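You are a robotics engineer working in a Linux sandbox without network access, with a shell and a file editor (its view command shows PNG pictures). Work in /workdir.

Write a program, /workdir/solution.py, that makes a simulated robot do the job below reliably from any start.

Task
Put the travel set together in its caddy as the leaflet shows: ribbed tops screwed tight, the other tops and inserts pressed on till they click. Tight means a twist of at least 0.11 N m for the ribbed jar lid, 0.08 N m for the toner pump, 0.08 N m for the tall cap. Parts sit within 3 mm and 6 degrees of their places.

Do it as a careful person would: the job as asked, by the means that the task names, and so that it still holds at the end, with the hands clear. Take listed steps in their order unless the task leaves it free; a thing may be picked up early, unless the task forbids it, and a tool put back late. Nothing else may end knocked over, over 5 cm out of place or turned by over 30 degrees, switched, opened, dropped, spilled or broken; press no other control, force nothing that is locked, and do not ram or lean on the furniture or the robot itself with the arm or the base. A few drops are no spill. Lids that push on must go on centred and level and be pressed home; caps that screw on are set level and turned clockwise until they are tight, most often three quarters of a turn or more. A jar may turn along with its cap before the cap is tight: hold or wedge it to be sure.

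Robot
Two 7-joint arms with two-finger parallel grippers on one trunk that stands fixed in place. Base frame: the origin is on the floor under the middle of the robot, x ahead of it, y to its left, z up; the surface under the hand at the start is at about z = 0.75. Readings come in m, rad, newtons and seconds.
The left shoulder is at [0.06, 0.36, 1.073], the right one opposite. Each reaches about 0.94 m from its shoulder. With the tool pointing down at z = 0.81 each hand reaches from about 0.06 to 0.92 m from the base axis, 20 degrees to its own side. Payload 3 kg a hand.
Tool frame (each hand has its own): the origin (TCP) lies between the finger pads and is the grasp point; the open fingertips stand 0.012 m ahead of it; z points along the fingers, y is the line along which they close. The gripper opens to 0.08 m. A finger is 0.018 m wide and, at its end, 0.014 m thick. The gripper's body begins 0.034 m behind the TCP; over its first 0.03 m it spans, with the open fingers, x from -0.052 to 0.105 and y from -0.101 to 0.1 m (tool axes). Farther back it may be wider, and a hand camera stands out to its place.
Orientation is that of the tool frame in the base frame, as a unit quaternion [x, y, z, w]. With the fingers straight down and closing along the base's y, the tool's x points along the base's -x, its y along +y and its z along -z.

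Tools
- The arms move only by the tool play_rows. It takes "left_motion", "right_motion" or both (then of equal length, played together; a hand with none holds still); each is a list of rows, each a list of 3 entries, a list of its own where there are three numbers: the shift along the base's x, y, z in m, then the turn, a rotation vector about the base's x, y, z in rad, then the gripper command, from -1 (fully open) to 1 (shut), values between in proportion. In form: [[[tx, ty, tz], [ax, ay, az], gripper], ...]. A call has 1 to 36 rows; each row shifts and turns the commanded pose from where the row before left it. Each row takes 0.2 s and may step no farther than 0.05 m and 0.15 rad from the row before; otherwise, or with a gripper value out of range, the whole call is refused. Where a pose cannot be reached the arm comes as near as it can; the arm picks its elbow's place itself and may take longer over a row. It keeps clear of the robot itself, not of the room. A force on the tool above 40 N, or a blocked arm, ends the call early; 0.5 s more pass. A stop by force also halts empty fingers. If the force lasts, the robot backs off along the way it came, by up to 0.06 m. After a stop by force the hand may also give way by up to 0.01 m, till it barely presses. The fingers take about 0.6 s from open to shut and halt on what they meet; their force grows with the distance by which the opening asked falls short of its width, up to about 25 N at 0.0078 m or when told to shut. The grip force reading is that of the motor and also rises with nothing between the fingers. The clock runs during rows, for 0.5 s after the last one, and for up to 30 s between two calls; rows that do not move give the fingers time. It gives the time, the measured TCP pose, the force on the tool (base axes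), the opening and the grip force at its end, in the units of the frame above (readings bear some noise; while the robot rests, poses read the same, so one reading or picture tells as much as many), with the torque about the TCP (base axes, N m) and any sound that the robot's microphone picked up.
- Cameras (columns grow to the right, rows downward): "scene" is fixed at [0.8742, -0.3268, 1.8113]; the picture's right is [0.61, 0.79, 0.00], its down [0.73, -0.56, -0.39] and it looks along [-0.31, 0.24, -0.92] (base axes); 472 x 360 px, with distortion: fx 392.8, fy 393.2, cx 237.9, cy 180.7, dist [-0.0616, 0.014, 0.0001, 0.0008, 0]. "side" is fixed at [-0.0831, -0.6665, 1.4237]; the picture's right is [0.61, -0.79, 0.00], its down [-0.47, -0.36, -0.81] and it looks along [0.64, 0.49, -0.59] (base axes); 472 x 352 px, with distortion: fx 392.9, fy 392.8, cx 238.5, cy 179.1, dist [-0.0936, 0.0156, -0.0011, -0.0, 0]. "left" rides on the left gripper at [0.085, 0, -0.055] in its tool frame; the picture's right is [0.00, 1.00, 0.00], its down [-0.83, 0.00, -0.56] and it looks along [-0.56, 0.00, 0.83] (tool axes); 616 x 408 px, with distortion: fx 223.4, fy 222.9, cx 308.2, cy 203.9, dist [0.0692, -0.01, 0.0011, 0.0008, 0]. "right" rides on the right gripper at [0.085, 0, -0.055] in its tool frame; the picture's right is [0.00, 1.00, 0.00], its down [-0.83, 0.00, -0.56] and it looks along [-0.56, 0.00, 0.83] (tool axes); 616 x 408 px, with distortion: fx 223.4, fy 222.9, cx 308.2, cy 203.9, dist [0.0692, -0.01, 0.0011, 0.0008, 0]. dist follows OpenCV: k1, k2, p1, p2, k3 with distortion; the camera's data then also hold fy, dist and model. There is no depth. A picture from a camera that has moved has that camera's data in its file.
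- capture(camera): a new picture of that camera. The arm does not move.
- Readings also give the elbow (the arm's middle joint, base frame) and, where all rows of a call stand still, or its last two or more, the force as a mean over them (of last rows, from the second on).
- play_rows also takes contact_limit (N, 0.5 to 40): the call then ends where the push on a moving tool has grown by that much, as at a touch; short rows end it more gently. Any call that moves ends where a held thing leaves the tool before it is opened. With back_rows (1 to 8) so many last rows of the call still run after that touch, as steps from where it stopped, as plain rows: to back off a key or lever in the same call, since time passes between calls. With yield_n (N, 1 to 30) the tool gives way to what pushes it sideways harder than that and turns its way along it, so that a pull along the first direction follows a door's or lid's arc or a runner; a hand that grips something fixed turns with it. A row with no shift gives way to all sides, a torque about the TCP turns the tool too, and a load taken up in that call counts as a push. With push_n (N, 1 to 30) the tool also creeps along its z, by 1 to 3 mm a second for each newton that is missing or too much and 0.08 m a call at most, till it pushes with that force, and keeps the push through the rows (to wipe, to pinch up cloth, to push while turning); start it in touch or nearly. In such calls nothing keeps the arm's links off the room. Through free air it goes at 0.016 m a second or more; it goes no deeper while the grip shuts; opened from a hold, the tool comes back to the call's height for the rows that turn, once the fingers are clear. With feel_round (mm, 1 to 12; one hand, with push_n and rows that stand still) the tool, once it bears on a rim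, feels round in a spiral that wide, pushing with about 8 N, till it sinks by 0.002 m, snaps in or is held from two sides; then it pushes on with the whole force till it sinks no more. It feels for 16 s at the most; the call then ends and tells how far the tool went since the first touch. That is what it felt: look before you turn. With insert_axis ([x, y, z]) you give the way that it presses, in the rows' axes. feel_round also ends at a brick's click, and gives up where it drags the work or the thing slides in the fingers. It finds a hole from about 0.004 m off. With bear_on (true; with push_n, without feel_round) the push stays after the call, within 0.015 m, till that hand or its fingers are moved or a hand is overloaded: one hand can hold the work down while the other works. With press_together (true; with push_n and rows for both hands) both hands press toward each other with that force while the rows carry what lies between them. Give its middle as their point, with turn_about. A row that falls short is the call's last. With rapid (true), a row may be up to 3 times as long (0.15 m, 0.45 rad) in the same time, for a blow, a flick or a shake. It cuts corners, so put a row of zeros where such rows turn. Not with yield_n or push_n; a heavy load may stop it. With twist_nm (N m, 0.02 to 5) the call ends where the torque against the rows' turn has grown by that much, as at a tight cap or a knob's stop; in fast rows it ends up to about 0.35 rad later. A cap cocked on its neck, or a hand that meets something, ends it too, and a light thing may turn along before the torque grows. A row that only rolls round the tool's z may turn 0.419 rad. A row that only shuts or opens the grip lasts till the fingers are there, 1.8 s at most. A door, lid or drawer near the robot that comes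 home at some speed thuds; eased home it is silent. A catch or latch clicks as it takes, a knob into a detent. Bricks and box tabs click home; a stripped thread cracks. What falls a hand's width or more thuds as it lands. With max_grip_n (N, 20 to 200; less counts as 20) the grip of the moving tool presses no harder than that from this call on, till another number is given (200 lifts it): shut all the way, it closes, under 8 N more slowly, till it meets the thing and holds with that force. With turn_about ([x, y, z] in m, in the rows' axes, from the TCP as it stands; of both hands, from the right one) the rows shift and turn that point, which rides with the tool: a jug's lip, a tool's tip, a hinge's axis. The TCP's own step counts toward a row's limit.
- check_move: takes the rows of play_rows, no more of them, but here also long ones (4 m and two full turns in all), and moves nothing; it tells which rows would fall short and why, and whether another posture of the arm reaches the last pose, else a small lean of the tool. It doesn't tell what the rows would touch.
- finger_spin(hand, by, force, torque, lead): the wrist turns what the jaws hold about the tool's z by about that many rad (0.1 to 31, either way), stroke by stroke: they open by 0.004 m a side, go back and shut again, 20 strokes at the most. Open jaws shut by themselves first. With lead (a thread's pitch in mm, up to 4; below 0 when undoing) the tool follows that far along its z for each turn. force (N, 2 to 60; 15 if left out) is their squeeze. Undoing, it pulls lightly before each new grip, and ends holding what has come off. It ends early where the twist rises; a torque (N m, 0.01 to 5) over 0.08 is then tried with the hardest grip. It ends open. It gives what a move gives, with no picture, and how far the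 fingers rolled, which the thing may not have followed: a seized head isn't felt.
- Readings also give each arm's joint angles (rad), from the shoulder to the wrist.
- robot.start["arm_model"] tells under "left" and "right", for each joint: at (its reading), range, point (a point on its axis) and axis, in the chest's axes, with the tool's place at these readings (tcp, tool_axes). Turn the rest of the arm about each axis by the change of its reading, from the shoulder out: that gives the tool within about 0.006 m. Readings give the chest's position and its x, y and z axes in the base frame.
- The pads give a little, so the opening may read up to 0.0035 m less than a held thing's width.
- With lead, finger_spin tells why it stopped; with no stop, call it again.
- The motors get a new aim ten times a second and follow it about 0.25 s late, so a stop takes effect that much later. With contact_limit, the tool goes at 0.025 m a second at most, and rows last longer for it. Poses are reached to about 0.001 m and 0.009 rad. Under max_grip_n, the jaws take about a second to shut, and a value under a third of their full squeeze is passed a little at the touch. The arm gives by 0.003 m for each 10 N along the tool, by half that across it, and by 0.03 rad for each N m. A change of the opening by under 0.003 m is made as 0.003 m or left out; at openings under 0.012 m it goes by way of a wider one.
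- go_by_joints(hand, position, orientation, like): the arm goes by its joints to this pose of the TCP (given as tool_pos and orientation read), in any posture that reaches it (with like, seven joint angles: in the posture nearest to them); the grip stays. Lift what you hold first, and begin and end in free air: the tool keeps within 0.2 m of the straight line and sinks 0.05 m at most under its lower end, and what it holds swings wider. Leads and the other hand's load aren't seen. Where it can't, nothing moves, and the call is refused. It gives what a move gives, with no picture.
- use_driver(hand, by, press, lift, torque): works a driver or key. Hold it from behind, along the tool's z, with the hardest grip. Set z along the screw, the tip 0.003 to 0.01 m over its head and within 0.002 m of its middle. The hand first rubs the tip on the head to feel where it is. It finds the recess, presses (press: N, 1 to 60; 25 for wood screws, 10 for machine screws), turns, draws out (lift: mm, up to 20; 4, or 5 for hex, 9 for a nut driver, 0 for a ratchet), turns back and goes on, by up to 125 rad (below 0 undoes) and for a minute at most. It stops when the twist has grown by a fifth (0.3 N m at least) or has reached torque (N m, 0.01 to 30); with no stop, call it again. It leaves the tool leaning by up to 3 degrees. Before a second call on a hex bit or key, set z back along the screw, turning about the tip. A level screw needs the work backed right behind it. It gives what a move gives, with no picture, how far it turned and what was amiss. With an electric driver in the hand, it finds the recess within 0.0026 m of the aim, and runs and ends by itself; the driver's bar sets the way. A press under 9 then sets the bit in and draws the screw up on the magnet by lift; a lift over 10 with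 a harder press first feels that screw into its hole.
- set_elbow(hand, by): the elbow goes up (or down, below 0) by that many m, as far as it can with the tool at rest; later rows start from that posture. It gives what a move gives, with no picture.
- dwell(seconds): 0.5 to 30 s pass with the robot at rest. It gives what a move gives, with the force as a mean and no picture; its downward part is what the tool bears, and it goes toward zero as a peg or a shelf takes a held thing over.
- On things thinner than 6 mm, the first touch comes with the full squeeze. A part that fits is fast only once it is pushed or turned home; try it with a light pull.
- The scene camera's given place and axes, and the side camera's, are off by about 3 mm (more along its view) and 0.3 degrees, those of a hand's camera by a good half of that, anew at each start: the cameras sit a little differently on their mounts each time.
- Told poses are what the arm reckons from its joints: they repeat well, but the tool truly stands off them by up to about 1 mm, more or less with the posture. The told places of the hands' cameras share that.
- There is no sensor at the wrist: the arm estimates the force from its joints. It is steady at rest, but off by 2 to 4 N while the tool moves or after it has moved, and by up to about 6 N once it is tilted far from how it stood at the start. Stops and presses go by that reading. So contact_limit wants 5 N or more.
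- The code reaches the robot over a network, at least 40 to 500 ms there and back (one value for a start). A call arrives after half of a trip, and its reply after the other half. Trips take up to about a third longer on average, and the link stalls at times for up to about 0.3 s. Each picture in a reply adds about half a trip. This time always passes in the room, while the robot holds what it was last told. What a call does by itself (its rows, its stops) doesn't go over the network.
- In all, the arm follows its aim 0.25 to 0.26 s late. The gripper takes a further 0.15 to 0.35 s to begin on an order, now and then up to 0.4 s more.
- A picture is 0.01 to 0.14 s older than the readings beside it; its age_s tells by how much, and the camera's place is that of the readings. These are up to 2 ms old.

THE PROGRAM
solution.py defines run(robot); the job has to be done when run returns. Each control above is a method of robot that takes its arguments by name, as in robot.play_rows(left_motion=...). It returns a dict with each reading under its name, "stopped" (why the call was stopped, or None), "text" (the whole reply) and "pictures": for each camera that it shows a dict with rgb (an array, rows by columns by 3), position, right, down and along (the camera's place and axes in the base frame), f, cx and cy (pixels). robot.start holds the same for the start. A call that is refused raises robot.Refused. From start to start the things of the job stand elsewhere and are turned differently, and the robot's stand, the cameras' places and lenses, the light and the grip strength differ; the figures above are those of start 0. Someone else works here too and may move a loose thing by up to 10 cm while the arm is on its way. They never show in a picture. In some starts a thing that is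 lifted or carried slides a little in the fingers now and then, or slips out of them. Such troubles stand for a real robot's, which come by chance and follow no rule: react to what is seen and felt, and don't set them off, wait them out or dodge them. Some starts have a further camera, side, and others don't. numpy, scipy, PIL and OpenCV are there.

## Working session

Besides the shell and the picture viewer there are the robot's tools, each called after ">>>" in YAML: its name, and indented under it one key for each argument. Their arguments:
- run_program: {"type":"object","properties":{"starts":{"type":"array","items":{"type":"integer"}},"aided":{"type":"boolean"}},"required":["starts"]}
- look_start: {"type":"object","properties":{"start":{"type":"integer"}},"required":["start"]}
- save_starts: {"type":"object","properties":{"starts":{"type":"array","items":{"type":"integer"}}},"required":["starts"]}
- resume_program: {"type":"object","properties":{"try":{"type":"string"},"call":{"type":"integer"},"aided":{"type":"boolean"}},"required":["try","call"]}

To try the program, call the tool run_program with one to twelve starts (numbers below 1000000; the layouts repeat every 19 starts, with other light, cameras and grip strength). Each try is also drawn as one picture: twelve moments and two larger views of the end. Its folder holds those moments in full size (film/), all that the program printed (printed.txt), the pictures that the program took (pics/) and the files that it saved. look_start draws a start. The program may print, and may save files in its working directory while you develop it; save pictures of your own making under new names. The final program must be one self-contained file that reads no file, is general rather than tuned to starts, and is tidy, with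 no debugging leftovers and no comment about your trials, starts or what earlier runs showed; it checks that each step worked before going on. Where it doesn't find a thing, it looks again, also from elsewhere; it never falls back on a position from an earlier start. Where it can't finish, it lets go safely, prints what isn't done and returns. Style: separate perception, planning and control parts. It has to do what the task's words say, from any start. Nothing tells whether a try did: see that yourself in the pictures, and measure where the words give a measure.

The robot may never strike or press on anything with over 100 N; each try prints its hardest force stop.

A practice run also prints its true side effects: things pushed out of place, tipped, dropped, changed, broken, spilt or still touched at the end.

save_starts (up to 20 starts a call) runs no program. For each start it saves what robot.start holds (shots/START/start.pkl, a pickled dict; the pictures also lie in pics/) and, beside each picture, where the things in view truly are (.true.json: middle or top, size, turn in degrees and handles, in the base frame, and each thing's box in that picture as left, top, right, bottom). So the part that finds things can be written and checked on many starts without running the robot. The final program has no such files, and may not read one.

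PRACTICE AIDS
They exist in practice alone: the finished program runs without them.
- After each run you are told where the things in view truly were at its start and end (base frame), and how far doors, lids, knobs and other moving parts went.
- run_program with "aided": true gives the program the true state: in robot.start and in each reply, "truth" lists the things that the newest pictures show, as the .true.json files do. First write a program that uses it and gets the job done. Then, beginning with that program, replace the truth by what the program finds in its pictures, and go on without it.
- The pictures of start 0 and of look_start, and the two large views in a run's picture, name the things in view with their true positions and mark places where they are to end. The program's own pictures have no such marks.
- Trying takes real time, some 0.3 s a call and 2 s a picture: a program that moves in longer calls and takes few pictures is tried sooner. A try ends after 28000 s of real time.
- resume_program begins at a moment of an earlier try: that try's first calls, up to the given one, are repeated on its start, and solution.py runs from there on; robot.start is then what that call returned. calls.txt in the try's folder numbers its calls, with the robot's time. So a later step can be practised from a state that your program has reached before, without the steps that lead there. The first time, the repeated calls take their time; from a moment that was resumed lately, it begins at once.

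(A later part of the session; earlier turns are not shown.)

```bash
cd /workdir; cat src/e2_assembler.py
```

```text
OVERVIEWS = {"right": [(0.34, -0.32), (0.5, -0.25)], "left": [(0.34, 0.24), (0.5, 0.15)]}
ROUND_A_MAT = [(-0.1, 0.13), (0.07, 0.1), (0.07, -0.1), (-0.1, -0.1), (-0.06, -0.26)]
ROUND_A_SPOT = [(-0.09, 0.08), (0.05, 0.0), (-0.09, -0.08)]
RIGHT_MAT_PARTS = {"roller ball", "talc shaker", "brush handle", "tall cap", "sifter", "brush head", "talc cap", "wide cover"}
MOVES, SETBACKS = 14, 5  # in one go at a part
PATIENCE = 2700  # s
STROKES = 140


class Assembler:
    """Does the job part by part, with one arm at work and the other parked."""

    def __init__(self, robot):
        chest = pose(np.array(robot.start["chest axes"]).T, robot.start["chest position"])
        self.arms = {hand: Arm(robot, hand) for hand in HANDS}
        self.scene, self.start_time = Scene(), robot.start["time_s"]
        self.observer = Observer(self.scene)
        self.planner = Planner(self.scene, {hand: Kinematics(robot.start["arm_model"][hand], chest) for hand in HANDS})

    # Getting about

    def go(self, arm, goal, bound_for=None):
        """Takes a hand to a pose, over the things on the table, in a posture that suits the pose it is bound for."""
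        route = self.planner.route(arm.hand, arm.posture, arm.aim, goal, arm.boxes, bound_for)
        if route is None:
            raise Setback(f"there is no way for the {arm.hand} hand")
        arm.parked = False
        if arm.move(*route.first) and route.posture is not None:
            self.swing(arm, route.posture, route.then[0])
            arm.move(*route.then)
        if arm.stopped or np.linalg.norm(arm.tool[:3, 3] - goal[:3, 3]) > 10 * MM:
            arm.back_out()
            raise Setback(f"the {arm.hand} hand did not get through")

    def swing(self, arm, posture, goal, splits=2):
        """Goes by the joints, in several parts if the robot finds no way for the whole."""
        if arm.swing(goal, posture):
            return
        if not splits:
            raise Setback(f"the {arm.hand} arm cannot change its posture")
        halfway = (arm.posture + posture) / 2
        self.swing(arm, halfway, self.planner.kinematics[arm.hand].tools(halfway)[0], splits - 1)
        self.swing(arm, posture, goal, splits - 1)

    def park(self, arm):
        if not arm.parked:
            self.go(arm, PARKED[arm.hand])
            arm.parked = True

    def use(self, hand):
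        """The arm of that hand, once the other one is out of its way."""
        self.park(self.arms[HANDS[hand == "left"]])
        return self.arms[hand]

    def nearest_first(self, place):
        return sorted(HANDS, key=lambda hand: np.linalg.norm(self.planner.kinematics[hand].points[0] - place))

    # Looking

    def look_from(self, arm, goal, bound_for=None):
        self.go(arm, goal, bound_for)
        return arm.look()

    def look_around(self, arm, centre, places):
        """Pictures from above the places, which are given from a centre, outward being the hand's own side."""
        views, centre = [], np.array([*centre[:2], TABLE])
        for ahead, outward in places:
            offset = np.array([ahead, outward if arm.hand == "left" else -outward, 0])
            goal = self.planner.viewpoint(arm.hand, arm.posture, centre + offset + 0.24 * UP, centre + offset * [0, 0.7, 0])
            if goal is not None:
                views.append(self.look_from(arm, goal))
        return views

    def look_from_aside(self, arm, hover, target, boxes, bound_for=None):
        """A picture of a target from beside a hover pose, in a list that is empty if there is no room for that."""
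        aside = self.planner.second_view(arm.hand, hover, target, boxes, bound_for)
        return [] if aside is None else [self.look_from(arm, aside, bound_for)]

    def inspect(self, arm, name, tool, hover, target, opening):
        """On the way to a tool pose, pictures of a target: from aside, and from the hover pose with that opening."""
        views = self.look_from_aside(arm, hover, target, np.vstack([arm.boxes, hull(opening)]), tool)
        arm.opening = opening
        views.append(self.look_from(arm, hover, tool))
        self.observer.check_neighbours(views, name)
        return views

    def overview(self):
        """Finds the fixtures roughly, from high above, and returns each hand's pictures."""
        views = {hand: [] for hand in HANDS}
        for attempt in range(2):
            for hand, places in OVERVIEWS.items():
                arm, axes = self.use(hand), pointing_down(0, 10 * DEG)
                arm.opening = 0.08
                views[hand].append(self.look_from(arm, pose(axes, np.array([*places[attempt], 1.17]) - axes @ CAMERA_MOUNT[:3, 3])))
                arm.calibrate(views[hand])
            if self.observer.find_fixtures(views["left"] + views["right"]):
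                return views
        raise Setback("the caddy, the mats or the leaflet are not to be seen")

    def survey(self):
        """Finds everything on the table. Each part is looked for round its usual mat first."""
        views = self.overview()
        for hand in HANDS:
            views[hand] += self.look_around(self.use(hand), self.scene.poses[f"{hand} mat"][:3, 3], ROUND_A_MAT)
            self.arms[hand].calibrate(views[hand])
        self.observer.find_fixtures(views["left"] + views["right"])
        for hand, (_, mat) in zip(HANDS, self.scene.mats):
            names = [name for name in STEPS if (name in RIGHT_MAT_PARTS) == (hand == "right") and name not in self.scene.placed]
            self.observer.find_parts(names, views[hand], mat[:3, 3], 0.25)
        return True

    def search(self, name):
        """Looks for a missing part: first where it was last seen, then over both mats."""
        place = self.scene.missing[name]
        near, far = self.nearest_first(place)
        rounds = [(near, place, ROUND_A_SPOT, 0.2), *((hand, self.scene.poses[f"{hand} mat"][:3, 3], ROUND_A_MAT, 0.35) for hand in (near, far))]
        for hand, centre, places, reach in rounds:
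            views = self.look_around(self.use(hand), centre, places)
            if views:
                self.observer.check_neighbours(views)
                self.observer.find_parts(list(self.scene.missing), views, centre, reach)
            if name in self.scene.poses:
                return
        del self.scene.missing[name]

    def look_into(self, name):
        """Looks at a lying cap from both ends to see which of them is open."""
        T = self.scene.poses[name]
        heart, axis = apply(T, SHAPES[name].heart), level(heading(T[:3, 2]))
        arm, views = self.use(self.nearest_first(heart)[0]), []
        for way in (-1, 1):
            goal = self.planner.viewpoint(arm.hand, arm.posture, heart + way * 0.11 * axis + 0.14 * UP, heart)
            if goal is not None:
                views.append(self.look_from(arm, goal))
        if views and self.observer.confirm(name, views):
            self.observer.orient(name, views)

    # Picking and placing

    def approach(self, plan, opening):
        """Brings a hand to a part as planned, if a close look shows the part where it was thought to be.

        Returns the arm and the tool pose, adjusted to what was seen."""
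        arm, name, shape = self.use(plan.hand), plan.name, SHAPES[plan.name]
        expected = self.scene.poses[name]
        views = self.inspect(arm, name, plan.tool, backed_off(plan.tool, standoff(name)), apply(expected, shape.heart), opening)
        if not self.observer.confirm(name, views) or self.scene.missing:
            raise Surprise(f"the {', '.join(self.scene.missing)} has been moved")
        tool = self.scene.poses[name] @ inverse(expected) @ plan.tool
        if apart(shape, self.scene.poses[name], expected) > 12 * MM or not self.planner.still_fits(name, tool, opening):
            raise Surprise(f"the {name} is not quite where it seemed to be")
        arm.move(backed_off(tool, standoff(name)), tool, contact_limit=TOUCH + 1)
        if np.linalg.norm(arm.tool[:3, 3] - tool[:3, 3]) > 3 * MM:
            arm.move(backed_off(tool, standoff(name)))
            raise Setback(f"the fingers met something on their way to the {name}")
        return arm, tool

    def pick(self, plan):
        """Takes a part up, and returns the arm that holds it."""
        name, opening = plan.name, self.planner.opening(plan.name, plan.tool, plan.grip.width)
        arm, tool = self.approach(plan, opening)
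        if not arm.hold(name, plan.grip.displaced(inverse(arm.tool) @ tool)):
            arm.set_opening(opening)
            arm.move(backed_off(tool, standoff(name)))
            raise Setback(f"the fingers did not get hold of the {name}")
        lift = self.planner.lift(name, self.scene.poses[name])
        del self.scene.poses[name]
        arm.move(raised(arm.aim, lift), step=0.015)
        return arm

    def shove(self, plan):
        """Pushes a part along. It then has to be found anew."""
        arm, tool = self.approach(plan, 0.0)
        arm.move(shifted(tool, plan.shift), step=4 * MM, contact_limit=TOUCH + 3)
        clear = shifted(arm.aim, -4 * MM * unit(plan.shift))
        self.scene.lose(plan.name, apply(self.scene.poses[plan.name], SHAPES[plan.name].heart) + clear[:3, 3] - tool[:3, 3])
        arm.move(clear, backed_off(clear, standoff(plan.name)), step=0.025)

    def release_pose(self, arm, goals):
        tool = self.planner.release(arm.hand, arm.posture, arm.load, arm.grip, goals)
        if tool is None:
            raise Setback(f"the {arm.load} cannot be brought to its place as it is held")
        return tool

    def check_grip(self, arm, view):
        arm.grip = Grip(self.observer.grip_seen(arm.load, arm.grip.pose, view), arm.grip.width)

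    def leave(self, arm, name, T):
        """Lets go of a part, which then has that pose, draws the hand back and feels whether it has clung to a pad."""
        width = arm.grip.width
        self.scene.put(name, T)
        for tries_left in (2, 1, 0):
            arm.let_go(self.planner.opening(name, arm.tool, width, WIDE_PLAY))
            start = arm.aim
            arm.move(backed_off(start, standoff(name)), step=0.025)
            if not (tries_left and arm.meets(width)):
                break
            arm.move(start, contact_limit=TOUCH)

    def set_down(self, arm, goals):
        """Stands or lays the held part on the table."""
        name = arm.load
        for _ in range(2):
            grip, tool = arm.grip.pose, self.release_pose(arm, goals)
            self.check_grip(arm, self.look_from(arm, raised(tool, 0.03), tool))
            if turn_between(arm.grip.pose, grip) < 4 * DEG:
                break
        T = tool @ grip
        tool = shifted(tool, T[:3, 3] - (tool @ arm.grip.pose)[:3, 3])
        arm.move(raised(tool, 8 * MM), contact_limit=TOUCH)
        if not arm.stopped:
            arm.move(raised(tool, -MM), step=1.5 * MM, contact_limit=TOUCH)
        self.leave(arm, name, settled(SHAPES[name], T, self.scene.mats, np.inf))

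    def find_socket(self, arm, kind):
        """Hovers over the socket of the held part, measures both, and returns the tool pose that seats the part."""
        name, shape = arm.load, SHAPES[arm.load]
        for _ in range(4):
            grip, depth = arm.grip.pose, self.scene.depth(name, kind)
            tool = self.release_pose(arm, self.planner.socket(name, kind))
            expected = tool @ grip
            views = self.inspect(arm, name, tool, raised(tool, depth + HOVER), expected[:3, 3] + depth * UP, 0.0)
            self.check_grip(arm, views[-1])
            if self.observer.follow_socket(name, kind, views):
                if turn_between(arm.grip.pose, grip) < 6 * DEG:
                    return aligned(shape, self.scene.socket(name, kind), expected) @ inverse(arm.grip.pose)
            elif kind != "stand":
                self.observer.find_caddy(self.look_around(arm, expected[:3, 3], ROUND_A_SPOT) or views)
        for part in self.scene.stack(name) * (kind != "stand"):
            self.scene.lose(part, self.scene.poses[part][:3, 3])
        raise Setback(f"the place for the {name} is not to be seen")

    def feel_in(self, arm, rest, overrun, tolerance, spread):
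        """Lowers the held part to its rest, and tells how far short of that it stopped.

        While it stops on a rim, it is set down again a little to each side in turn."""
        for way in (None, 0, 180, 60, 240, 120, 300):
            goal = rest if way is None else shifted(rest, spread * level(heading(rest[:3, 0]) + way * DEG))
            if way is not None:
                above = raised(arm.aim, 1.5 * MM + max(GIVE * arm.force[2], 0))
                arm.move(above, raised(goal, above[2, 3] - goal[2, 3]))
            arm.move(raised(goal, -overrun), step=(2.5 if arm.aim[2, 3] > rest[2, 3] + 0.03 else 1.5) * MM, contact_limit=TOUCH)
            short = arm.tool[2, 3] - rest[2, 3]
            if arm.clicked or short < tolerance:
                break
        return short

    def insert(self, arm, kind):
        """Brings the held part into its socket until it rests there, on its catch or on its thread.

        Returns the height of the TCP at which the part is right home."""
        name, step = arm.load, STEPS[arm.load]
        travel, fit = (step.travel, step.fit) if kind == "seat" else (8 * MM, "loose")
        for spread in (0.9 * MM, 1.7 * MM, 1.2 * MM):
            tool, depth = self.find_socket(arm, kind), self.scene.depth(name, kind)
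            arm.move(raised(tool, depth + 0.02), raised(tool, depth + 5 * MM), step=0.015)
            arm.clicked = False
            overrun, tolerance = (MM, 0.35 * (depth - travel)) if fit == "loose" else (3 * MM, min(2 * MM, (depth - travel) / 2))
            short = self.feel_in(arm, raised(tool, travel), overrun, tolerance, spread)
            upside_down = SHAPES[name].clear and short > depth - travel - 4 * MM
            if fit == "click" and short >= tolerance and not upside_down:
                arm.press((12, 18), max(tool[2, 3], arm.tool[2, 3] - travel) - MM)
            if arm.clicked or short < tolerance:
                return tool[2, 3]
            arm.move(raised(arm.aim, arm.tool[2, 3] + depth + 0.01 - arm.aim[2, 3]), step=0.015)
            if upside_down:
                arm.grip = Grip(flipped(SHAPES[name], arm.grip.pose), arm.grip.width)
                raise Surprise(f"the {name} is upside down")
        raise Setback(f"the {name} does not go in")

    # Making fast

    def click_on(self, arm, name, home):
        """Presses a part home, first in the grip and then with the shut fingertips, and tells whether it clicked."""
        seat = self.scene.seat(name)
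        arm.press((12, 19, 25), home - MM)
        self.leave(arm, name, seat)
        if not arm.clicked:
            tips = apply(seat, [0, 0, SHAPES[name].height]) + 12 * MM * UP
            arm.set_opening(0.0)
            arm.move(pose(pointing_down(heading(-arm.tool[:3, 0])), tips + (STEPS[name].travel + 6 * MM) * UP), step=0.02)
            arm.press((25, 34), tips[2] - MM)
            arm.move(raised(arm.aim, 0.035))
        return arm.clicked

    def grip_seated(self, arm, name, foot):
        """Grips a cap in the caddy whose foot is at that place."""
        tool, width = pose(pointing_down(heading(-arm.aim[:3, 0])), foot + STEPS[name].hold * UP), STEPS[name].width
        if arm.width < width:
            arm.set_opening(self.planner.opening(name, tool, width))
        arm.move(raised(tool, max(arm.aim[2, 3] - tool[2, 3], 0)), tool, contact_limit=TOUCH + 1)
        if not arm.hold(name, standing_grips(name, True)[0]):
            arm.set_opening(width + FINGER_PLAY)
            arm.move(raised(arm.aim, standoff(name)), step=0.025)
            self.scene.lose(name, foot)
            raise Setback(f"the fingers lost the {name}")

    def regrip(self, arm, name, foot, back):
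        """Opens the fingers round a cap, turns them back by an angle and grips it again. Returns the angle reached."""
        arm.let_go(self.planner.opening(name, arm.tool, arm.grip.width, WIDE_PLAY))
        arm.set_opening(arm.grip.width + FINGER_PLAY)
        back = arm.twist(back, foot, 0.14)
        self.grip_seated(arm, name, foot)
        return back

    def screw_on(self, arm, name, run):
        """Turns a cap clockwise, briskly for the run and then in short steps, and tells whether it came tight.

        A push keeps the caddy from turning along, and a round bottle until its thread is at its end."""
        step, seat = STEPS[name], self.scene.seat(name)
        thread, axis, square = 2 * np.pi * step.turns, seat[:3, 3], SHAPES[step.onto].square
        stride, options = (10 * DEG, dict(push_n=12, max_grip_n=24)) if square else (30 * DEG, dict(push_n=16))
        ahead, behind = self.planner.turning_range(arm.hand, arm.posture, arm.tool, name)
        turned, feel = 0.0, ThreadFeel()
        for _ in range(STROKES):
            if feel.tight or turned > 2 * thread + np.pi:
                break
            if ahead < stride * (1 if feel.height else 2):
                foot = axis + step.travel * max(1 - turned / thread, 0) * UP
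                back = self.regrip(arm, name, foot, min(behind, max(run - turned, 0) + 20 * stride))
                ahead, behind, feel.height = ahead + back, behind - back, None
            if turned < run - stride:
                done = -arm.twist(-min(ahead, run - turned), axis, 0.14, push_n=7, twist_nm=0.3)
                run = run * (not arm.stopped)
            else:
                done = -arm.twist(-min(ahead, stride), axis, 0.09, **options)
                feel.note(done, arm.tool[2, 3], arm.torque[2], square)
            turned, ahead, behind = turned + done, ahead - done, behind + done
        self.leave(arm, name, seat)
        return feel.tight

    def square_up(self, arm, name):
        """Turns a square bottle back to the middle of its well's play, by its cap."""
        for _ in range(3):
            bottle, seat = self.scene.poses[STEPS[name].onto], self.scene.seat(name)
            askew = wrapped(heading(bottle[:3, 0]) - heading(self.scene.poses["caddy"][:3, 0]), np.pi / 2)
            if abs(askew) < 2 * DEG:
                break
            self.grip_seated(arm, name, seat[:3, 3])
            arm.twist(-askew, seat[:3, 3], 0.03)
            self.leave(arm, name, seat)
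            self.observer.follow_socket(name, "seat", [arm.look()])

    def look_at_seat(self, arm, name):
        """Looks at a part that has been put on its seat, if need be from a second side. Notes where it is."""
        hover, views = arm.aim, [arm.look()]
        self.observer.measure_seated(name, views)
        if not self.scene.on_seat(name):
            self.observer.measure_seated(name, views + self.look_from_aside(arm, hover, self.scene.seat(name)[:3, 3], arm.boxes))
            self.go(arm, hover)

    def screw_home(self, arm, name):
        """Screws a cap on, and once more if it is then seen to stand too high. Tells whether it came tight."""
        tight = self.screw_on(arm, name, 2 * np.pi * STEPS[name].turns - 35 * DEG)
        self.look_at_seat(arm, name)
        if self.scene.on_socket(name) and not self.scene.on_seat(name):
            self.grip_seated(arm, name, self.scene.poses[name][:3, 3])
            tight = self.screw_on(arm, name, 0)
        return tight and (name in self.scene.missing or self.scene.on_socket(name))

    def fasten(self, arm, name, home):
        """Lets the inserted part go or makes it fast. It counts as placed if it is heard, felt or seen to be so."""
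        scene, step = self.scene, STEPS[name]
        if step.fit == "screw":
            sure = self.screw_home(arm, name)
        elif step.fit == "click":
            sure = self.click_on(arm, name, home)
            if not sure:
                self.look_at_seat(arm, name)
        else:
            self.leave(arm, name, scene.seat(name))
            self.look_at_seat(arm, name)
            sure = scene.on_seat(name)
        if not sure:
            if step.fit == "loose" or not scene.on_socket(name):
                raise Setback(f"the {name} is not in its place")
            scene.doubtful.append(name)
        if step.onto != "caddy":
            scene.put(name, scene.seat(name))
        scene.placed.append(name)
        if step.fit == "screw" and SHAPES[step.onto].square:
            self.square_up(arm, name)

    def fasten_where_it_is(self, plan):
        """Makes a part fast that already rests on its catch or its thread; lifting it might take its carrier along."""
        name, seat = plan.name, self.scene.seat(plan.name)
        arm, _ = self.approach(plan, self.planner.opening(name, plan.tool, plan.grip.width))
        self.grip_seated(arm, name, np.r_[seat[:2, 3], self.scene.poses[name][2, 3]])
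        self.fasten(arm, name, seat[2, 3] + STEPS[name].hold)

    # The job

    def deliver(self, arm, goals):
        """Takes the held part to one of the goals."""
        name, kind = arm.load, goals.kind
        if kind == "floor":
            self.set_down(arm, goals)
        elif kind == "seat":
            self.fasten(arm, name, self.insert(arm, kind))
        else:
            self.insert(arm, kind)
            self.leave(arm, name, self.scene.socket(name, kind))

    def put_aside(self, arm):
        """Puts the held part where it can well be taken anew; failing that, on any free spot."""
        name = arm.load
        for goals in itertools.chain(self.planner.rests(name), [None]):
            goals = goals or self.planner.rests_as_held(name, (arm.aim @ arm.grip.pose)[:3, :3])
            if self.planner.release(arm.hand, arm.posture, name, arm.grip, goals) is not None:
                self.attempt(self.deliver, arm, goals)
            if not arm.load:
                break

    def lower(self, arm):
        """The last resort for freeing a hand: the part is let go on whatever is under it."""
        start = arm.aim
        arm.move(raised(start, TABLE - start[2, 3]), step=5 * MM, contact_limit=TOUCH)
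        self.scene.lose(arm.load, arm.tool[:3, 3])
        arm.let_go(min(arm.grip.width + FINGER_PLAY, 0.08))
        arm.move(start)

    def free_hands(self):
        for arm, means in itertools.product(self.arms.values(), (self.put_aside, self.put_aside, self.lower)):
            if arm.load:
                self.attempt(means, arm)

    def attempt(self, action, *arguments):
        """Does something that may go wrong in any way, and returns its result, or None if it did go wrong."""
        try:
            return action(*arguments)
        except Exception as setback:
            print(f"Setback: {setback}.")
            if isinstance(setback, Slip):
                self.scene.lose(setback.name, setback.place)

    def carry_out(self, plan):
        scene, name, shape = self.scene, plan.name, SHAPES[plan.name]
        if shape.bore and not shape.clear and lies(scene.poses[name]) and name not in scene.oriented:
            self.look_into(name)
        elif isinstance(plan, Shove):
            self.shove(plan)
        elif plan.goals.kind == "seat" and STEPS[name].fit != "loose" and scene.on_socket(name):
            self.fasten_where_it_is(plan)
        else:
            self.deliver(self.pick(plan), plan.goals)

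    def advance(self, name):
        """Does the next thing on the way to placing a part, and tells whether there was one. Failed plans are noted."""
        scene = self.scene
        if name not in scene.poses and name not in scene.missing:
            scene.lose(name, scene.poses["right mat" if name in RIGHT_MAT_PARTS else "left mat"][:3, 3])
        while scene.missing:
            self.search(next(iter(scene.missing)))
        plan = name in scene.poses and self.planner.next_move(name)
        try:
            if plan:
                self.carry_out(plan)
        except Setback as setback:
            self.planner.failures += [plan] * (not isinstance(setback, Surprise))
            raise
        return bool(plan)

    def due(self, name):
        """Whether a part still has to be placed, its carrier is in place and there is time left."""
        ready = name not in self.scene.placed and STEPS[name].onto in ("caddy", *self.scene.placed)
        return ready and max(arm.time for arm in self.arms.values()) - self.start_time < PATIENCE

    def pursue(self, name):
        """Works on a part until it is in place, there is nothing left to try or the setbacks pile up."""
        outcomes = []
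        while self.due(name) and False not in outcomes and outcomes.count(None) < SETBACKS and len(outcomes) < MOVES:
            outcomes.append(self.attempt(self.advance, name))
            self.free_hands()

    def place(self, name):
        """Places a part; if that does not succeed, the whole table is looked over anew for a second go."""
        self.pursue(name)
        if self.due(name):
            self.attempt(self.survey)
            self.pursue(name)

    def work(self):
        """Places the parts in the leaflet's order, and then comes back to those that gave trouble."""
        if any(self.attempt(self.survey) for _ in range(2)):
            for _, name in itertools.product(range(3), STEPS):
                self.place(name)

    def finish(self):
        """Lets go of what is still held, takes the hands away and reports."""
        self.free_hands()
        for arm in self.arms.values():
            self.attempt(self.park, arm)
        left_over = [name for name in STEPS if name not in self.scene.placed]
        if left_over:
            print(f"Not done: {', '.join(left_over)}.")
        if self.scene.doubtful:
            print(f"In place, but not sure to be fast: {', '.join(self.scene.doubtful)}.")
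        if not left_over and not self.scene.doubtful:
            print("The travel set is complete.")


def run(robot):
    assembler = Assembler(robot)
    try:
        assembler.work()
    finally:
        assembler.finish()
```

```bash
cd /workdir; cat src/e1_arm.py; cat src/c6_observer.py
```

```text
# ======================================================================================================================
# Control
# ======================================================================================================================

ROWS_PER_CALL = 36
GIVE = 0.4 * MM  # how far the arm gives for each newton along the tool
TOUCH = 7


class Setback(Exception):
    """A step did not go as planned, so the next one has to be planned anew."""


class Surprise(Setback):
    """A thing is not where it was thought to be, which is no fault of the plan."""


class Slip(Setback):
    """A held part has left the fingers."""

    def __init__(self, name, place):
        super().__init__(f"the {name} slipped out of the fingers")
        self.name, self.place = name, place


class ThreadFeel:
    """Tells from short turning steps under a push when a cap is tight.

    The cap then stops sinking along its thread. If its bottle is wedged, the twist rises until the fingers slip round
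    the cap, and slipping fingers sink much faster than the thread would take them."""

    PITCH = 3 * MM

    def __init__(self):
        self.height, self.steps, self.tight = None, [], False

    def note(self, angle, height, torque, wedged):
        if self.height:
            self.steps.append((angle, self.height - height, torque))
        self.height = height
        if len(self.steps) > 1:
            angles, sinks, torques = np.transpose(self.steps[::-1])
            recent = np.searchsorted(np.cumsum(angles), 110 * DEG) + 1
            stalled = recent <= len(angles) and sinks[:recent].sum() < 0.45 * self.PITCH * angles[:recent].sum() / (2 * np.pi)
            self.tight = stalled or wedged and (sinks[:2].sum() > 1.2 * MM or torques[:2].min() > 0.4)


class Arm:
    """One arm with its gripper and its camera. Moves are reckoned from its aim, the pose that it was last told."""

    def __init__(self, robot, hand):
        self.robot, self.hand = robot, hand
        self.mount, self.gain, self.samples, self.offsets = CAMERA_MOUNT, np.ones(3, np.float32), 0, []
        self.load = self.grip = None
        self.opening, self.clicked, self.parked, self.trail = 0.08, False, False, []
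        self.read(robot.start)
        self.aim = self.tool

    @property
    def boxes(self):
        return hull(self.width, 0, self.load, self.grip)

    def read(self, reply):
        self.tool = pose(Rotation.from_quat(reply[f"{self.hand}_orientation"]).as_matrix(), reply[f"{self.hand}_tool_pos"])
        self.posture = np.array(reply[f"{self.hand}_joint angles"])
        self.force, self.torque = np.array(reply[f"{self.hand}_wrist_force"]), np.array(reply[f"{self.hand}_torque"])
        self.width, self.stopped, self.time = reply[f"{self.hand}_width"], reply.get("stopped"), reply["time_s"]
        self.clicked |= "snap" in str(reply.get("heard"))
        if self.load and self.width < self.grip.width - 6 * MM:
            name, self.load = self.load, None
            raise Slip(name, self.tool[:3, 3])

    def look(self):
        """A picture from the hand's camera, whose told place is brought in line with the tool's readings."""
        picture = self.robot.capture(camera=self.hand)["pictures"][self.hand]
        view = View(picture, self.hand, self.width, self.mount, self.load and (SHAPES[self.load], self.grip.pose))
        self.offsets.append(self.tool[:3, 3] - view.tool[:3, 3])
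        view.tool, view.gain = shifted(view.tool, np.mean(self.offsets, 0)), self.gain
        return view

    def calibrate(self, views):
        """Learns the camera's place and colours from pictures of the mats taken with the fingers wide open,
        unless it has done so from more pictures before."""
        if len(views) > self.samples:
            mount, support = find_mount(views)
            self.mount, self.gain, self.samples = mount if support > 0.3 else self.mount, colour_gain(views), len(views)
        for view in views:
            view.recalibrate(self.mount, self.gain)

    def play(self, poses, **options):
        """Plays a row from each pose to the next, and tells whether the arm got through without a stop."""
        rows = [[(B[:3, 3] - A[:3, 3]).tolist(), rotvec_of(B[:3, :3] @ A[:3, :3].T).tolist(), 1 - self.opening / 0.04]
                for A, B in itertools.pairwise(poses)]
        self.stopped, self.trail = None, poses
        try:
            while rows and not self.stopped:
                call, rows = rows[:ROWS_PER_CALL], rows[ROWS_PER_CALL:]
                self.read(self.robot.play_rows(**{f"{self.hand}_motion": call}, **options))
        finally:
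            self.aim = self.aim_after(poses, options.get("push_n"))
        return not self.stopped

    def aim_after(self, poses, push):
        """A stop leaves the aim where the tool is, and a push below that. In free air it is drawn toward the readings,
        which scatter about it."""
        goal, gap = poses[-1], poses[-1][:3, 3] - self.tool[:3, 3]
        if self.stopped or np.linalg.norm(gap) > 12 * MM or turn_between(goal, self.tool) > 3 * DEG:
            return self.tool
        if push:
            return raised(goal, -gap[2] - GIVE * push)
        free = self.force[2] < 4 and differ(poses[0], goal)
        return blend(goal, self.tool, free * (0.3 if np.linalg.norm(gap) < 2 * MM else 0.7))

    def move(self, *corners, step=0.04, **options):
        """Moves straight from corner to corner, with a pause at each so as not to cut it."""
        legs = [waypoints(ends, step, 0.14) for ends in itertools.pairwise([self.aim, *corners]) if differ(*ends)]
        return self.play([T for leg in legs for T in leg] or [self.aim], **options)

    def back_out(self):
        """Goes back a little along the rows that were last played."""
        reached = np.argmin([np.linalg.norm(T[:3, 3] - self.tool[:3, 3]) + 0.1 * turn_between(T, self.tool) for T in self.trail])
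        self.move(*self.trail[max(reached - 3, 0):reached][::-1])

    def swing(self, goal, posture):
        """Goes to a pose by the joints, and tells whether the robot agreed to."""
        try:
            self.read(self.robot.go_by_joints(hand=self.hand, position=goal[:3, 3].tolist(), like=posture.tolist(),
                                              orientation=Rotation.from_matrix(goal[:3, :3]).as_quat().tolist()))
        except self.robot.Refused:
            return False
        self.aim, self.trail = self.tool, [self.tool]
        return True

    def set_opening(self, opening, **options):
        self.opening = opening
        self.play([self.aim] * 3, **options)

    def hold(self, name, grip):
        """Shuts the fingers on a part, and tells whether they met something of its width."""
        self.set_opening(0.0, max_grip_n=200)
        if abs(self.width - grip.width + 0.5 * MM) < 3 * MM:
            self.load, self.grip = name, grip
        return self.load is not None

    def let_go(self, opening):
        self.ease()
        self.load = None
        self.set_opening(opening)

    def meets(self, width):
        """Narrows the opening, and tells whether there is a thing of that width between the fingers."""
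        self.set_opening(max(width - 8 * MM, 0))
        return self.width > max(width - 4.5 * MM, 2 * MM)

    def ease(self):
        """Takes the push off that a contact has left."""
        rise = max(self.tool[2, 3] - self.aim[2, 3], GIVE * self.force[2] * (self.force[2] > 4))
        if rise > MM:
            self.move(raised(self.aim, rise))

    def press(self, forces, bottom):
        """Presses straight down, to that height at most, with one force after the other until there is a click."""
        for force in forces:
            if not self.clicked:
                self.move(raised(self.aim, bottom - self.aim[2, 3] - 1.3 * GIVE * force), step=MM, contact_limit=force)
                self.ease()

    def twist(self, angle, axis, step, **options):
        """Turns the tool about the vertical through a point, and tells by how much it did."""
        start = self.aim
        angles = np.linspace(0, angle, int(np.ceil(abs(angle) / step)) + 1)
        self.play([turned_about(start, part * UP, axis) for part in angles], **options)
        return angle / 2 + wrapped(heading(self.aim[:3, 1]) - heading(start[:3, 1]) - angle / 2)


class Observer:
    """Keeps the scene up to date from the pictures of the hands' cameras."""

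    CLOSE = (9, 7, 5, 3, 2, 2)

    def __init__(self, scene):
        self.scene, self.random = scene, np.random.default_rng(0)

    def evidence(self, views, ignore=()):
        evidence = Evidence(views, self.scene.table)
        for shape, T in self.scene.things(ignore):
            evidence.explain(shape, T)
        return evidence

    def find_fixtures(self, views):
        """Finds the table, the two mats, what stands behind them and the caddy between them; tells if all were seen."""
        scene, askew = self.scene, [-0.2, 0, 0.2]
        scene.table = find_table(views)
        evidence = Evidence(views, scene.table, ("wood",))
        fits = {name: find_standing(SHAPES[name], evidence, around([0.5, side], np.array([0.35, 0.3])), askew, self.random)
                for name, side in (("left mat", 0.3), ("right mat", -0.4))}
        middle = (fits["left mat"].pose[:2, 3] + fits["right mat"].pose[:2, 3]) / 2
        evidence = Evidence(views, scene.table)
        for name, area, yaws, lean in (("basket", around(middle + [0.325, -0.25], np.array([0.125, 0.25])), askew, 0),
                                       ("leaflet", around(middle + [0.275, 0.2], np.array([0.125, 0.3])), askew, LEAFLET_LEAN),
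                                       ("caddy", around(middle, 0.2), CADDY_YAWS, 0)):
            fits[name] = find_standing(SHAPES[name], evidence, area, yaws, self.random, lean)
            evidence.explain(SHAPES[name], fits[name].pose)
        fits["pump stand"] = fit_pose(SHAPES["pump stand"], fits["left mat"].pose @ STAND_ON_MAT, views,
                                      stiffness([3 * MM, 3 * MM, MM], 0.002))
        if scene.placed:
            del fits["caddy"]
        scene.poses.update({name: fit.pose for name, fit in fits.items()})
        scene.bare = bare_ground(views, scene.table, scene.mats)
        return all(fit.worth > 0.6 for name, fit in fits.items() if name not in ("basket", "pump stand"))

    def find_caddy(self, views):
        """Finds the caddy after it has been moved, and tells whether it was seen."""
        names = ("caddy", *self.scene.placed)
        area = around(self.scene.poses["caddy"][:3, 3], 0.15)
        fit = find_standing(SHAPES["caddy"], self.evidence(views, names), area, CADDY_YAWS, self.random)
        turned_round = self.scene.placed and fit.pose[:3, 0] @ self.scene.poses["caddy"][:3, 0] < 0
        if fit.worth > 0.6:
            self.scene.carry(names, fit.pose @ pose(turn(np.pi * UP)) if turned_round else fit.pose)
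        return fit.worth > 0.6

    def find_part(self, name, evidence, centre, reach):
        """The best fit for a loose part round a point: on the table, or else on top of the caddy."""
        scene = self.scene
        others, top = scene.things((name,)), apply(scene.poses["caddy"], np.c_[around([0, 0], np.array([0.105, 0.068])), np.zeros(4)])
        fits = [find_loose(name, evidence, around(centre, reach, scene.table), LOW, others, scene.slabs, self.random)]
        if fits[0].worth < CONVINCING and floor_under(centre, scene.slabs, reach) > HIGH[0]:
            fits.append(find_loose(name, evidence, around(centre, reach, top[:, :2]), HIGH, others, scene.slabs, self.random))
        return max(fits, key=lambda fit: fit.worth)

    def find_parts(self, names, views, centre, reach):
        """Looks for loose parts round a point. Those that are not seen for sure count as missing."""
        scene, evidence = self.scene, self.evidence(views, names)
        for name in names:
            scene.lose(name, scene.poses[name][:3, 3] if name in scene.poses else scene.missing.get(name, centre))
        for name in sorted(names, key=LOOSE_ORDER.index):
            fit = self.find_part(name, evidence, centre, reach)
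            if fit.worth > CREDIBLE:
                scene.put(name, fit.pose)
                evidence.explain(SHAPES[name], fit.pose)

    def confirm(self, name, views):
        """Measures a loose part closely, and tells whether the newest picture still shows it."""
        scene, shape = self.scene, SHAPES[name]
        evidence, others, before = self.evidence(views, (name,)), scene.things((name,)), scene.poses[name]
        heart = apply(before, shape.heart)
        fit = judged(evidence, shape, evidence.votes(shape), fit_loose(shape, before, views, others, scene.slabs, self.CLOSE))
        if fit.worth < PLAIN:
            afresh = self.find_part(name, evidence, heart, 0.03)
            fit = afresh if afresh.worth > fit.worth + 0.15 else fit
        if fit.worth < CREDIBLE or coverage(self.evidence(views[-1:], (name,)), shape, fit.pose) < -0.3:
            scene.lose(name, heart)
            return False
        reversed_cap = shape.bore and fit.pose[:3, 2] @ before[:3, 2] < -0.7
        scene.put(name, aligned(shape, flipped(shape, fit.pose) if reversed_cap else fit.pose, before))
        if shape.bore and not shape.clear and not lies(fit.pose):
            self.orient(name, views)
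        return True

    def orient(self, name, views):
        """Turns the pose of a cap end for end if its top looks more open than its foot."""
        shape, T = SHAPES[name], self.scene.poses[name]
        foot, top = (openness(shape, T, views, self.scene.things((name,)), end) for end in (0, 1))
        self.scene.put(name, flipped(shape, T) if top > foot else T)
        self.scene.oriented.add(name)

    def check_neighbours(self, views, but=None):
        """Notes the loose parts near the camera as missing if their places are seen to be empty."""
        evidence = self.evidence(views[-1:])
        for name in set(self.scene.loose) - {but}:
            heart = apply(self.scene.poses[name], SHAPES[name].heart)
            if np.linalg.norm(heart - views[-1].eye) < 0.3 and coverage(evidence, SHAPES[name], self.scene.poses[name]) < -0.7:
                self.scene.lose(name, heart)

    def follow(self, names, shape, prior, views, others, play):
        """Measures an upright thing that is about so near its prior pose, and moves those that ride on it along.

        Tells whether it was seen."""
        tie = stiffness([play, play, 0.7 * MM], [0.001, 0.001, 0.1])
        fits = [fit_pose(shape, prior, views, tie, others, reaches) for reaches in (self.CLOSE, self.CLOSE[3:])]
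        fit = max(fits, key=lambda fit: fit.support - 0.05 * apart(shape, fit.pose, prior) / play)
        seen = fit.support > 0.33 and fit.points > 20 and apart(shape, fit.pose, prior) < 4 * play
        if seen:
            self.scene.carry(names, fit.pose)
        return seen

    def follow_fixture(self, name, riders, floor, views):
        T = upright(self.scene.poses[name])
        return self.follow((name, *riders), SHAPES[name], raised(T, floor - T[2, 3]), views, self.scene.things((name,)), 3 * MM)

    def follow_caddy(self, views):
        return self.follow_fixture("caddy", self.scene.placed, TABLE, views)

    def follow_socket(self, name, kind, views):
        """Measures where the socket of a part is now, and tells whether it was seen."""
        scene, stack = self.scene, self.scene.stack(name)
        if kind == "stand":
            return self.follow_fixture("pump stand", (), MAT, views)
        caddy_seen = self.follow_caddy(views)
        if not (stack and caddy_seen):
            return caddy_seen
        prior = pose(upright(scene.poses[stack[0]])[:3, :3], scene.seat(stack[0])[:3, 3])
        if self.follow(stack, stacked(stack), prior, views, scene.things(stack), 1.2 * MM):
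            return True
        scene.carry(stack, prior)
        return coverage(self.evidence(views, ("caddy", *stack)), SHAPES[stack[0]], prior) > 0.2

    def grip_seen(self, name, held, view):
        """The pose of a held part in the tool frame. It may have slid down, swung about the line between the pads,
        or sit cocked between them."""
        shape, close_up, bare = SHAPES[name], view.from_tool(), copy.copy(view)
        bare.load = None
        evidence = self.evidence([bare])
        votes, down = evidence.votes(shape), -view.tool[2, :3] * [1, 0, 1]

        def rated(T, cocking=0.003, swinging=0.003):
            tie = stiffness([2 * MM, 0.2 * MM, 3 * MM], [cocking, swinging, 0.003])
            fit = fit_pose(shape, T, [close_up], tie, (), (12, *self.CLOSE), pivot=inverse(T)[:3, 3] + PAD_MIDDLE * T[2, :3])
            fit.pose = view.tool @ fit.pose
            return judged(evidence, shape, votes, fit)

        slid = [rated(shifted(held, slide * MM * down)) for slide in range(5, 26, 5)]
        swung = [rated(pose(turn([0, angle * DEG, 0]), slide * MM * down) @ held, swinging=0.15)
                 for angle in range(-75, 76, 15) for slide in (0, 7, 16)]
        cocked = [rated(turned_about(held, [side * DEG, angle * DEG, 0], PAD_MIDDLE * UP), 0.1, 0.15)
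                  for side in (-15, 15) for angle in range(-45, 46, 15)]
        best = rated(held)
        for fits, margin in [(slid, 0.17), (swung, 0.17), (cocked, 0.3)][:1 if name == "roller ball" else 3]:
            other = max(fits, key=lambda fit: fit.worth)
            distinct = apart(shape, other.pose, best.pose) > 4 * MM or turn_between(other.pose, best.pose) > 8 * DEG
            if other.worth > best.worth + (margin if distinct else 0.45):
                best = other
        seen = inverse(view.tool) @ best.pose
        return seen if best.support > 0.3 and apart(shape, seen, held) > 2 * MM else held

    def measure_seated(self, name, views):
        """Measures a part that has been put on its seat. If it is not seen there, it counts as missing."""
        scene, shape = self.scene, SHAPES[name]
        scene.put(name, scene.seat(name))
        self.follow_socket(name, "seat", views)
        seat = scene.seat(name)
        fit = fit_pose(shape, seat, views, stiffness(2 * MM, [0.05, 0.05, 0.1]), scene.things((name,)), self.CLOSE)
        if fit.support + 0.3 * coverage(self.evidence(views, carriers(name)), shape, fit.pose) > 0.4:
            scene.put(name, fit.pose)
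        else:
            scene.lose(name, seat[:3, 3])
```

```bash
cd /workdir; python logv.py 34_3 248 278 c; echo; python logv.py 34_53 330 366 c
```

```text
0 t0 survey [] True (51s)
      248 capture
248 t507 measure_seated talc shaker e=[-0.1 -0.1 -0. ] tilt 0/0
248 t507 follow_socket talc shaker True caddy [-0.1 -0.2  0.1] e=[-0.6 -1.  -0.8] tilt 
248 t507 next_move roller bottle -> roller bottle left lean 0 w34 seat cpu 0
      249 t509 play r n3 d=[ 0.   0.  86.8] -> [429.1 -71.1 940.1] yaw -153 lean 0.2 F=[ 0 -1 -1] Mz -0.17 w30.0 g0  
      250 t514 go_b r n0 d= -> [ 420.  -620.1 1100. ] yaw -40 lean 0.4 F=[-1 -1  0] Mz -0.16 w30.0 g0  
      251 t515 play r n1 d=[0.  0.1 0. ] -> [ 420.  -619.9 1100. ] yaw -40 lean 0.4 F=[ 0 -1  0] Mz -0.01 w30.0 g0  
      252 t520 play l n23 d=[ 173.2 -530.1 -237.5] -> [591.4  89.8 861.9] yaw -81 lean 0.3 F=[0 1 0] Mz 0.28 w12.7 g0  
      253 capture
      254 t522 play l n4 d=[-9.5 59.2 -9.8] -> [582.4 149.  852.4] yaw -81 lean 0.3 F=[ 0 -1  0] Mz 0.41 w52.7 g0  
      255 capture
255 t522 confirm roller bottle True: e=[-0.2 -1.   0.2] tilt 0/0 -> e=[-0.7 -0.8 -0. ] tilt 0/0
      256 t527 play l n4 d=[ -0.4   0.1 -51.8] conta=8-> [581.4 149.1 800.1] yaw -80 lean 0.4 F=[-2 -1  0] Mz 0.23 w52.7 g0  
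      257 t529 play l n2 d=[0. 0. 0.] -> [581.5 149.2 800.2] yaw -80 lean 0.4 F=[-1 -1  0] Mz 0.22 w34.0 g43  
      258 t530 play l n2 d=[ 0.  0. 20.] -> [582.2 149.7 820.7] yaw -80 lean 0.4 F=[ 0  0 -4] Mz 0.01 w34.0 g43  
258 t530 insert ['left', 'seat']  ERR Slip('the roller bottle slipped out of the fingers') (4s)
258 t530 find_socket ['left', 'seat']  ERR Slip('the roller bottle slipped out of the fingers') (4s)
      259 t534 play l n17 d=[-125.4 -340.6   33.3] -> [ 456.7 -192.4  853.9] yaw -93 lean 0.2 F=[ 0 -1  0] Mz 0.21 w26.5 g41  
259 t534 print Setback: the roller bottle slipped out of the fingers.
259 t534 search ['roller bottle']  (57s)
      260 t541 play l n29 d=[-36.7 811.6 246.1] -> [ 420.9  619.9 1099.6] yaw 40 lean 0.1 F=[ 0 -2 -2] Mz 0.25 w26.5 g41  
      261 t546 play r n15 d=[  16.4  322.2 -178.9] -> [ 436.6 -298.4  920.8] yaw -20 lean 9.7 F=[ 0 -1  1] Mz -0.13 w30.0 g0  
      262 capture
      263 t549 play r n8 d=[ 93.3  65.6 -21.1] -> [ 529.9 -231.8  899.9] yaw -60 lean 29.9 F=[ 0 -4  3] Mz -0.13 w30.0 g0  
      264 capture
      265 t552 play r n6 d=[-106.3   72.1   21.2] -> [ 423.  -160.1  921.4] yaw -40 lean 9.9 F=[ 1 -2  1] Mz 0.01 w30.0 g0  
      266 capture
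266 t552 find_parts roller bottle none
      267 t557 play r n13 d=[ -63.  -399.5  -27.9] -> [ 360.  -559.7  893.9] yaw -120 lean 40.0 F=[ 1 -3  2] Mz 0.16 w30.0 g0  
      268 capture
      269 t560 play r n7 d=[161.9  15.9   6.4] -> [ 522.8 -543.4  899.9] yaw -120 lean 30.1 F=[ 0 -1  0] Mz 0.14 w30.0 g0  
      270 capture
      271 t562 play r n7 d=[ 12.3 179.7   9.4] -> [ 535.  -364.1  909. ] yaw -100 lean 20.0 F=[ 1 -3  0] Mz 0.12 w30.0 g0  
      272 capture
      273 t565 play r n8 d=[-122.4   -4.    11.9] -> [ 411.9 -368.1  920.7] yaw -60 lean 9.7 F=[ 1 -2  1] Mz -0.15 w30.0 g0  
      274 capture
      275 t569 play r n7 d=[ 40.1 160.    0.1] -> [ 452.4 -209.   920.6] yaw -60 lean 9.8 F=[ 0 -1  1] Mz 0.04 w30.0 g0  
      276 capture
276 t569 find_parts roller bottle none
      277 t576 play r n17 d=[ -32.3 -411.7  179.1] -> [ 420.5 -621.4 1100.4] yaw -40 lean 0.4 F=[0 0 0] Mz -0.01 w30.0 g0  
      278 t580 play l n15 d=[  48.8 -326.2 -178.8] -> [469.9 293.2 921.1] yaw -0 lean 10.0 F=[ 0 -1  0] Mz 0.32 w26.5 g41  

0 t0 survey [] True (48s)
      330 t563 play l n1 d=[ -0.1  -0.  -21.8] conta=7-> [593.2 164.7 780.2] yaw -160 lean 15.0 F=[ 0 -1  1] Mz -0.09 w25.7 g40  
      331 t566 play l n7 d=[-0.2  0.2 -9. ] conta=7-> [592.6 165.1 772.3] yaw -160 lean 15.0 F=[ 0 -1  2] Mz 0.04 w25.7 g41 stopped in row 7 (left hand): the force  
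      332 t567 play l n2 d=[0. 0. 0.] -> [592.6 165.2 772.4] yaw -160 lean 15.0 F=[ 0 -1  2] Mz 0.04 w58.7 g0  
      333 t568 play l n2 d=[-11.2  -4.   44.4] -> [580.8 161.3 816. ] yaw -160 lean 15.0 F=[ 2 -1  1] Mz -0.08 w58.7 g0  
      334 t569 play l n2 d=[0. 0. 0.] -> [581.  161.2 816.2] yaw -160 lean 15.0 F=[ 2 -1  1] Mz -0.14 w18.7 g0  
334 t569 next_move toner pump -> toner pump left lean 50 w27 neck cpu 3
      335 t574 play l n4 d=[  0.    0.  123.5] -> [581.3 160.7 939.7] yaw -160 lean 15.0 F=[ 0 -1 -1] Mz -0.19 w18.7 g0  
      336 t578 go_b l n0 d= -> [604.7 244.5 940.3] yaw 20 lean 49.8 F=[0 0 1] Mz -0.07 w18.7 g0  
      337 t580 play l n6 d=[   0.1   -0.1 -126.8] -> [604.8 244.3 814.2] yaw 20 lean 50.3 F=[ 0 -1  2] Mz -0.07 w18.7 g0  
      338 capture
      339 t582 play l n4 d=[ 23.9 -65.7 -10.2] -> [628.4 178.  803.4] yaw 20 lean 50.3 F=[0 0 1] Mz 0.09 w44.6 g0  
      340 capture
340 t582 confirm toner pump True: e=[-0.4  0.4  0.5] tilt 90/89 -> e=[-0.5  0.3  0.1] tilt 90/89
      341 t585 play l n4 d=[-33.1 -12.  -30. ] conta=8-> [596.3 166.7 773. ] yaw 20 lean 50.3 F=[0 0 1] Mz -0.07 w44.6 g0  
      342 t587 play l n2 d=[0. 0. 0.] -> [595.5 166.9 773.6] yaw 20 lean 50.0 F=[-1 -1  1] Mz 0.02 w25.7 g41  
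      343 t588 play l n2 d=[ 0.  0. 20.] -> [595.5 166.8 793.3] yaw 20 lean 49.9 F=[0 0 1] Mz -0.17 w25.7 g41  
343 t588 insert ['left', 'neck']  (14s)
      344 t592 play l n20 d=[ 175.7 -338.2  159.5] -> [ 771.5 -170.5  954. ] yaw -70 lean 39.6 F=[ 1 -1  1] Mz -0.17 w25.7 g41  
      345 capture
      346 t594 play l n4 d=[-65.7 -24.6 -10.3] -> [ 705.9 -195.9  943.4] yaw -70 lean 39.7 F=[ 1 -1  0] Mz -0.08 w25.7 g41  
      347 capture
347 t594 grip_seen toner pump d=[0. 0. 0.] rot 0.0
347 t594 follow_socket toner pump True caddy [-0.3  1.2 -0.5] e=[ 0.4  0.5 -0.9] tilt  toner bottle [ 0.3  2.1 -1.3] e=[ 0.6  0.2 -0.4] tilt 
      348 t596 play l n3 d=[  0.4   1.8 -23.5] -> [ 706.3 -193.7  919.8] yaw -70 lean 39.7 F=[ 1 -2  1] Mz -0.05 w25.7 g41  
348 t596 feel_in short -0.4 tol 20.0 calls 1
      349 t602 play l n26 d=[ -0.   -0.1 -63.2] conta=7-> [ 706.3 -193.8  857. ] yaw -70 lean 39.7 F=[ 2 -1  1] Mz -0.04 w25.7 g40  
      350 t603 play l n2 d=[0. 0. 0.] -> [ 706.4 -193.8  856.9] yaw -70 lean 39.7 F=[ 1 -1  1] Mz -0.03 w58.7 g0  
      351 t604 play l n2 d=[-10.2  27.6  35.4] -> [ 695.4 -166.1  891.5] yaw -70 lean 39.7 F=[ 0 -1  0] Mz -0.05 w58.7 g0  
      352 t606 play l n2 d=[0. 0. 0.] -> [ 695.5 -166.3  891.9] yaw -70 lean 39.7 F=[ 0 -2  0] Mz -0.01 w18.7 g0  
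352 t606 next_move toner pump -> toner pump right lean 0 w27 seat cpu 0
      353 t613 play l n28 d=[-275.8  786.3  208.2] -> [ 421.9  618.1 1100.7] yaw 40 lean 0.2 F=[1 0 1] Mz -0.22 w18.7 g0  
      354 t618 play r n21 d=[ 315.8  475.5 -194.4] -> [ 735.6 -144.2  905.9] yaw 63 lean 0.1 F=[0 0 0] Mz -0.12 w17.5 g0  
      355 capture
      356 t619 play r n4 d=[-27.9 -53.3 -10.2] -> [ 707.5 -198.1  894.7] yaw 63 lean 0.1 F=[0 0 1] Mz 0.04 w45.4 g0  
      357 capture
357 t619 confirm toner pump False: e=[ 0.6  0.2 -0.2] tilt 0/0 -> none
357 t619 print Setback: the toner pump has been moved.
357 t619 search ['toner pump']  (50s)
      358 t623 play r n4 d=[-52.9 -15.7  25.9] -> [ 655.2 -214.6  921. ] yaw 60 lean 9.8 F=[1 0 0] Mz -0.09 w45.4 g0  
      359 capture
      360 t625 play r n8 d=[ 92.2  76.2 -11.8] -> [ 747.  -137.4  909.8] yaw 100 lean 19.9 F=[0 1 1] Mz -0.03 w45.4 g0  
      361 capture
      362 t627 play r n6 d=[-134.6   49.1  -16.2] -> [612.7 -88.  892.6] yaw 100 lean 40.1 F=[-2  1  3] Mz 0.08 w45.4 g0  
      363 capture
363 t627 find_parts toner pump none
      364 t635 play r n13 d=[  -1.5 -392.5   42. ] -> [ 611.5 -478.6  934.6] yaw 40 lean 0.3 F=[-1  0  0] Mz -0.07 w45.4 g0  
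      365 capture
      366 t639 play r n10 d=[ 93.9  34.  -25.5] -> [ 704.4 -446.3  909.4] yaw 100 lean 20.0 F=[0 1 1] Mz -0.12 w45.4 g0  
```

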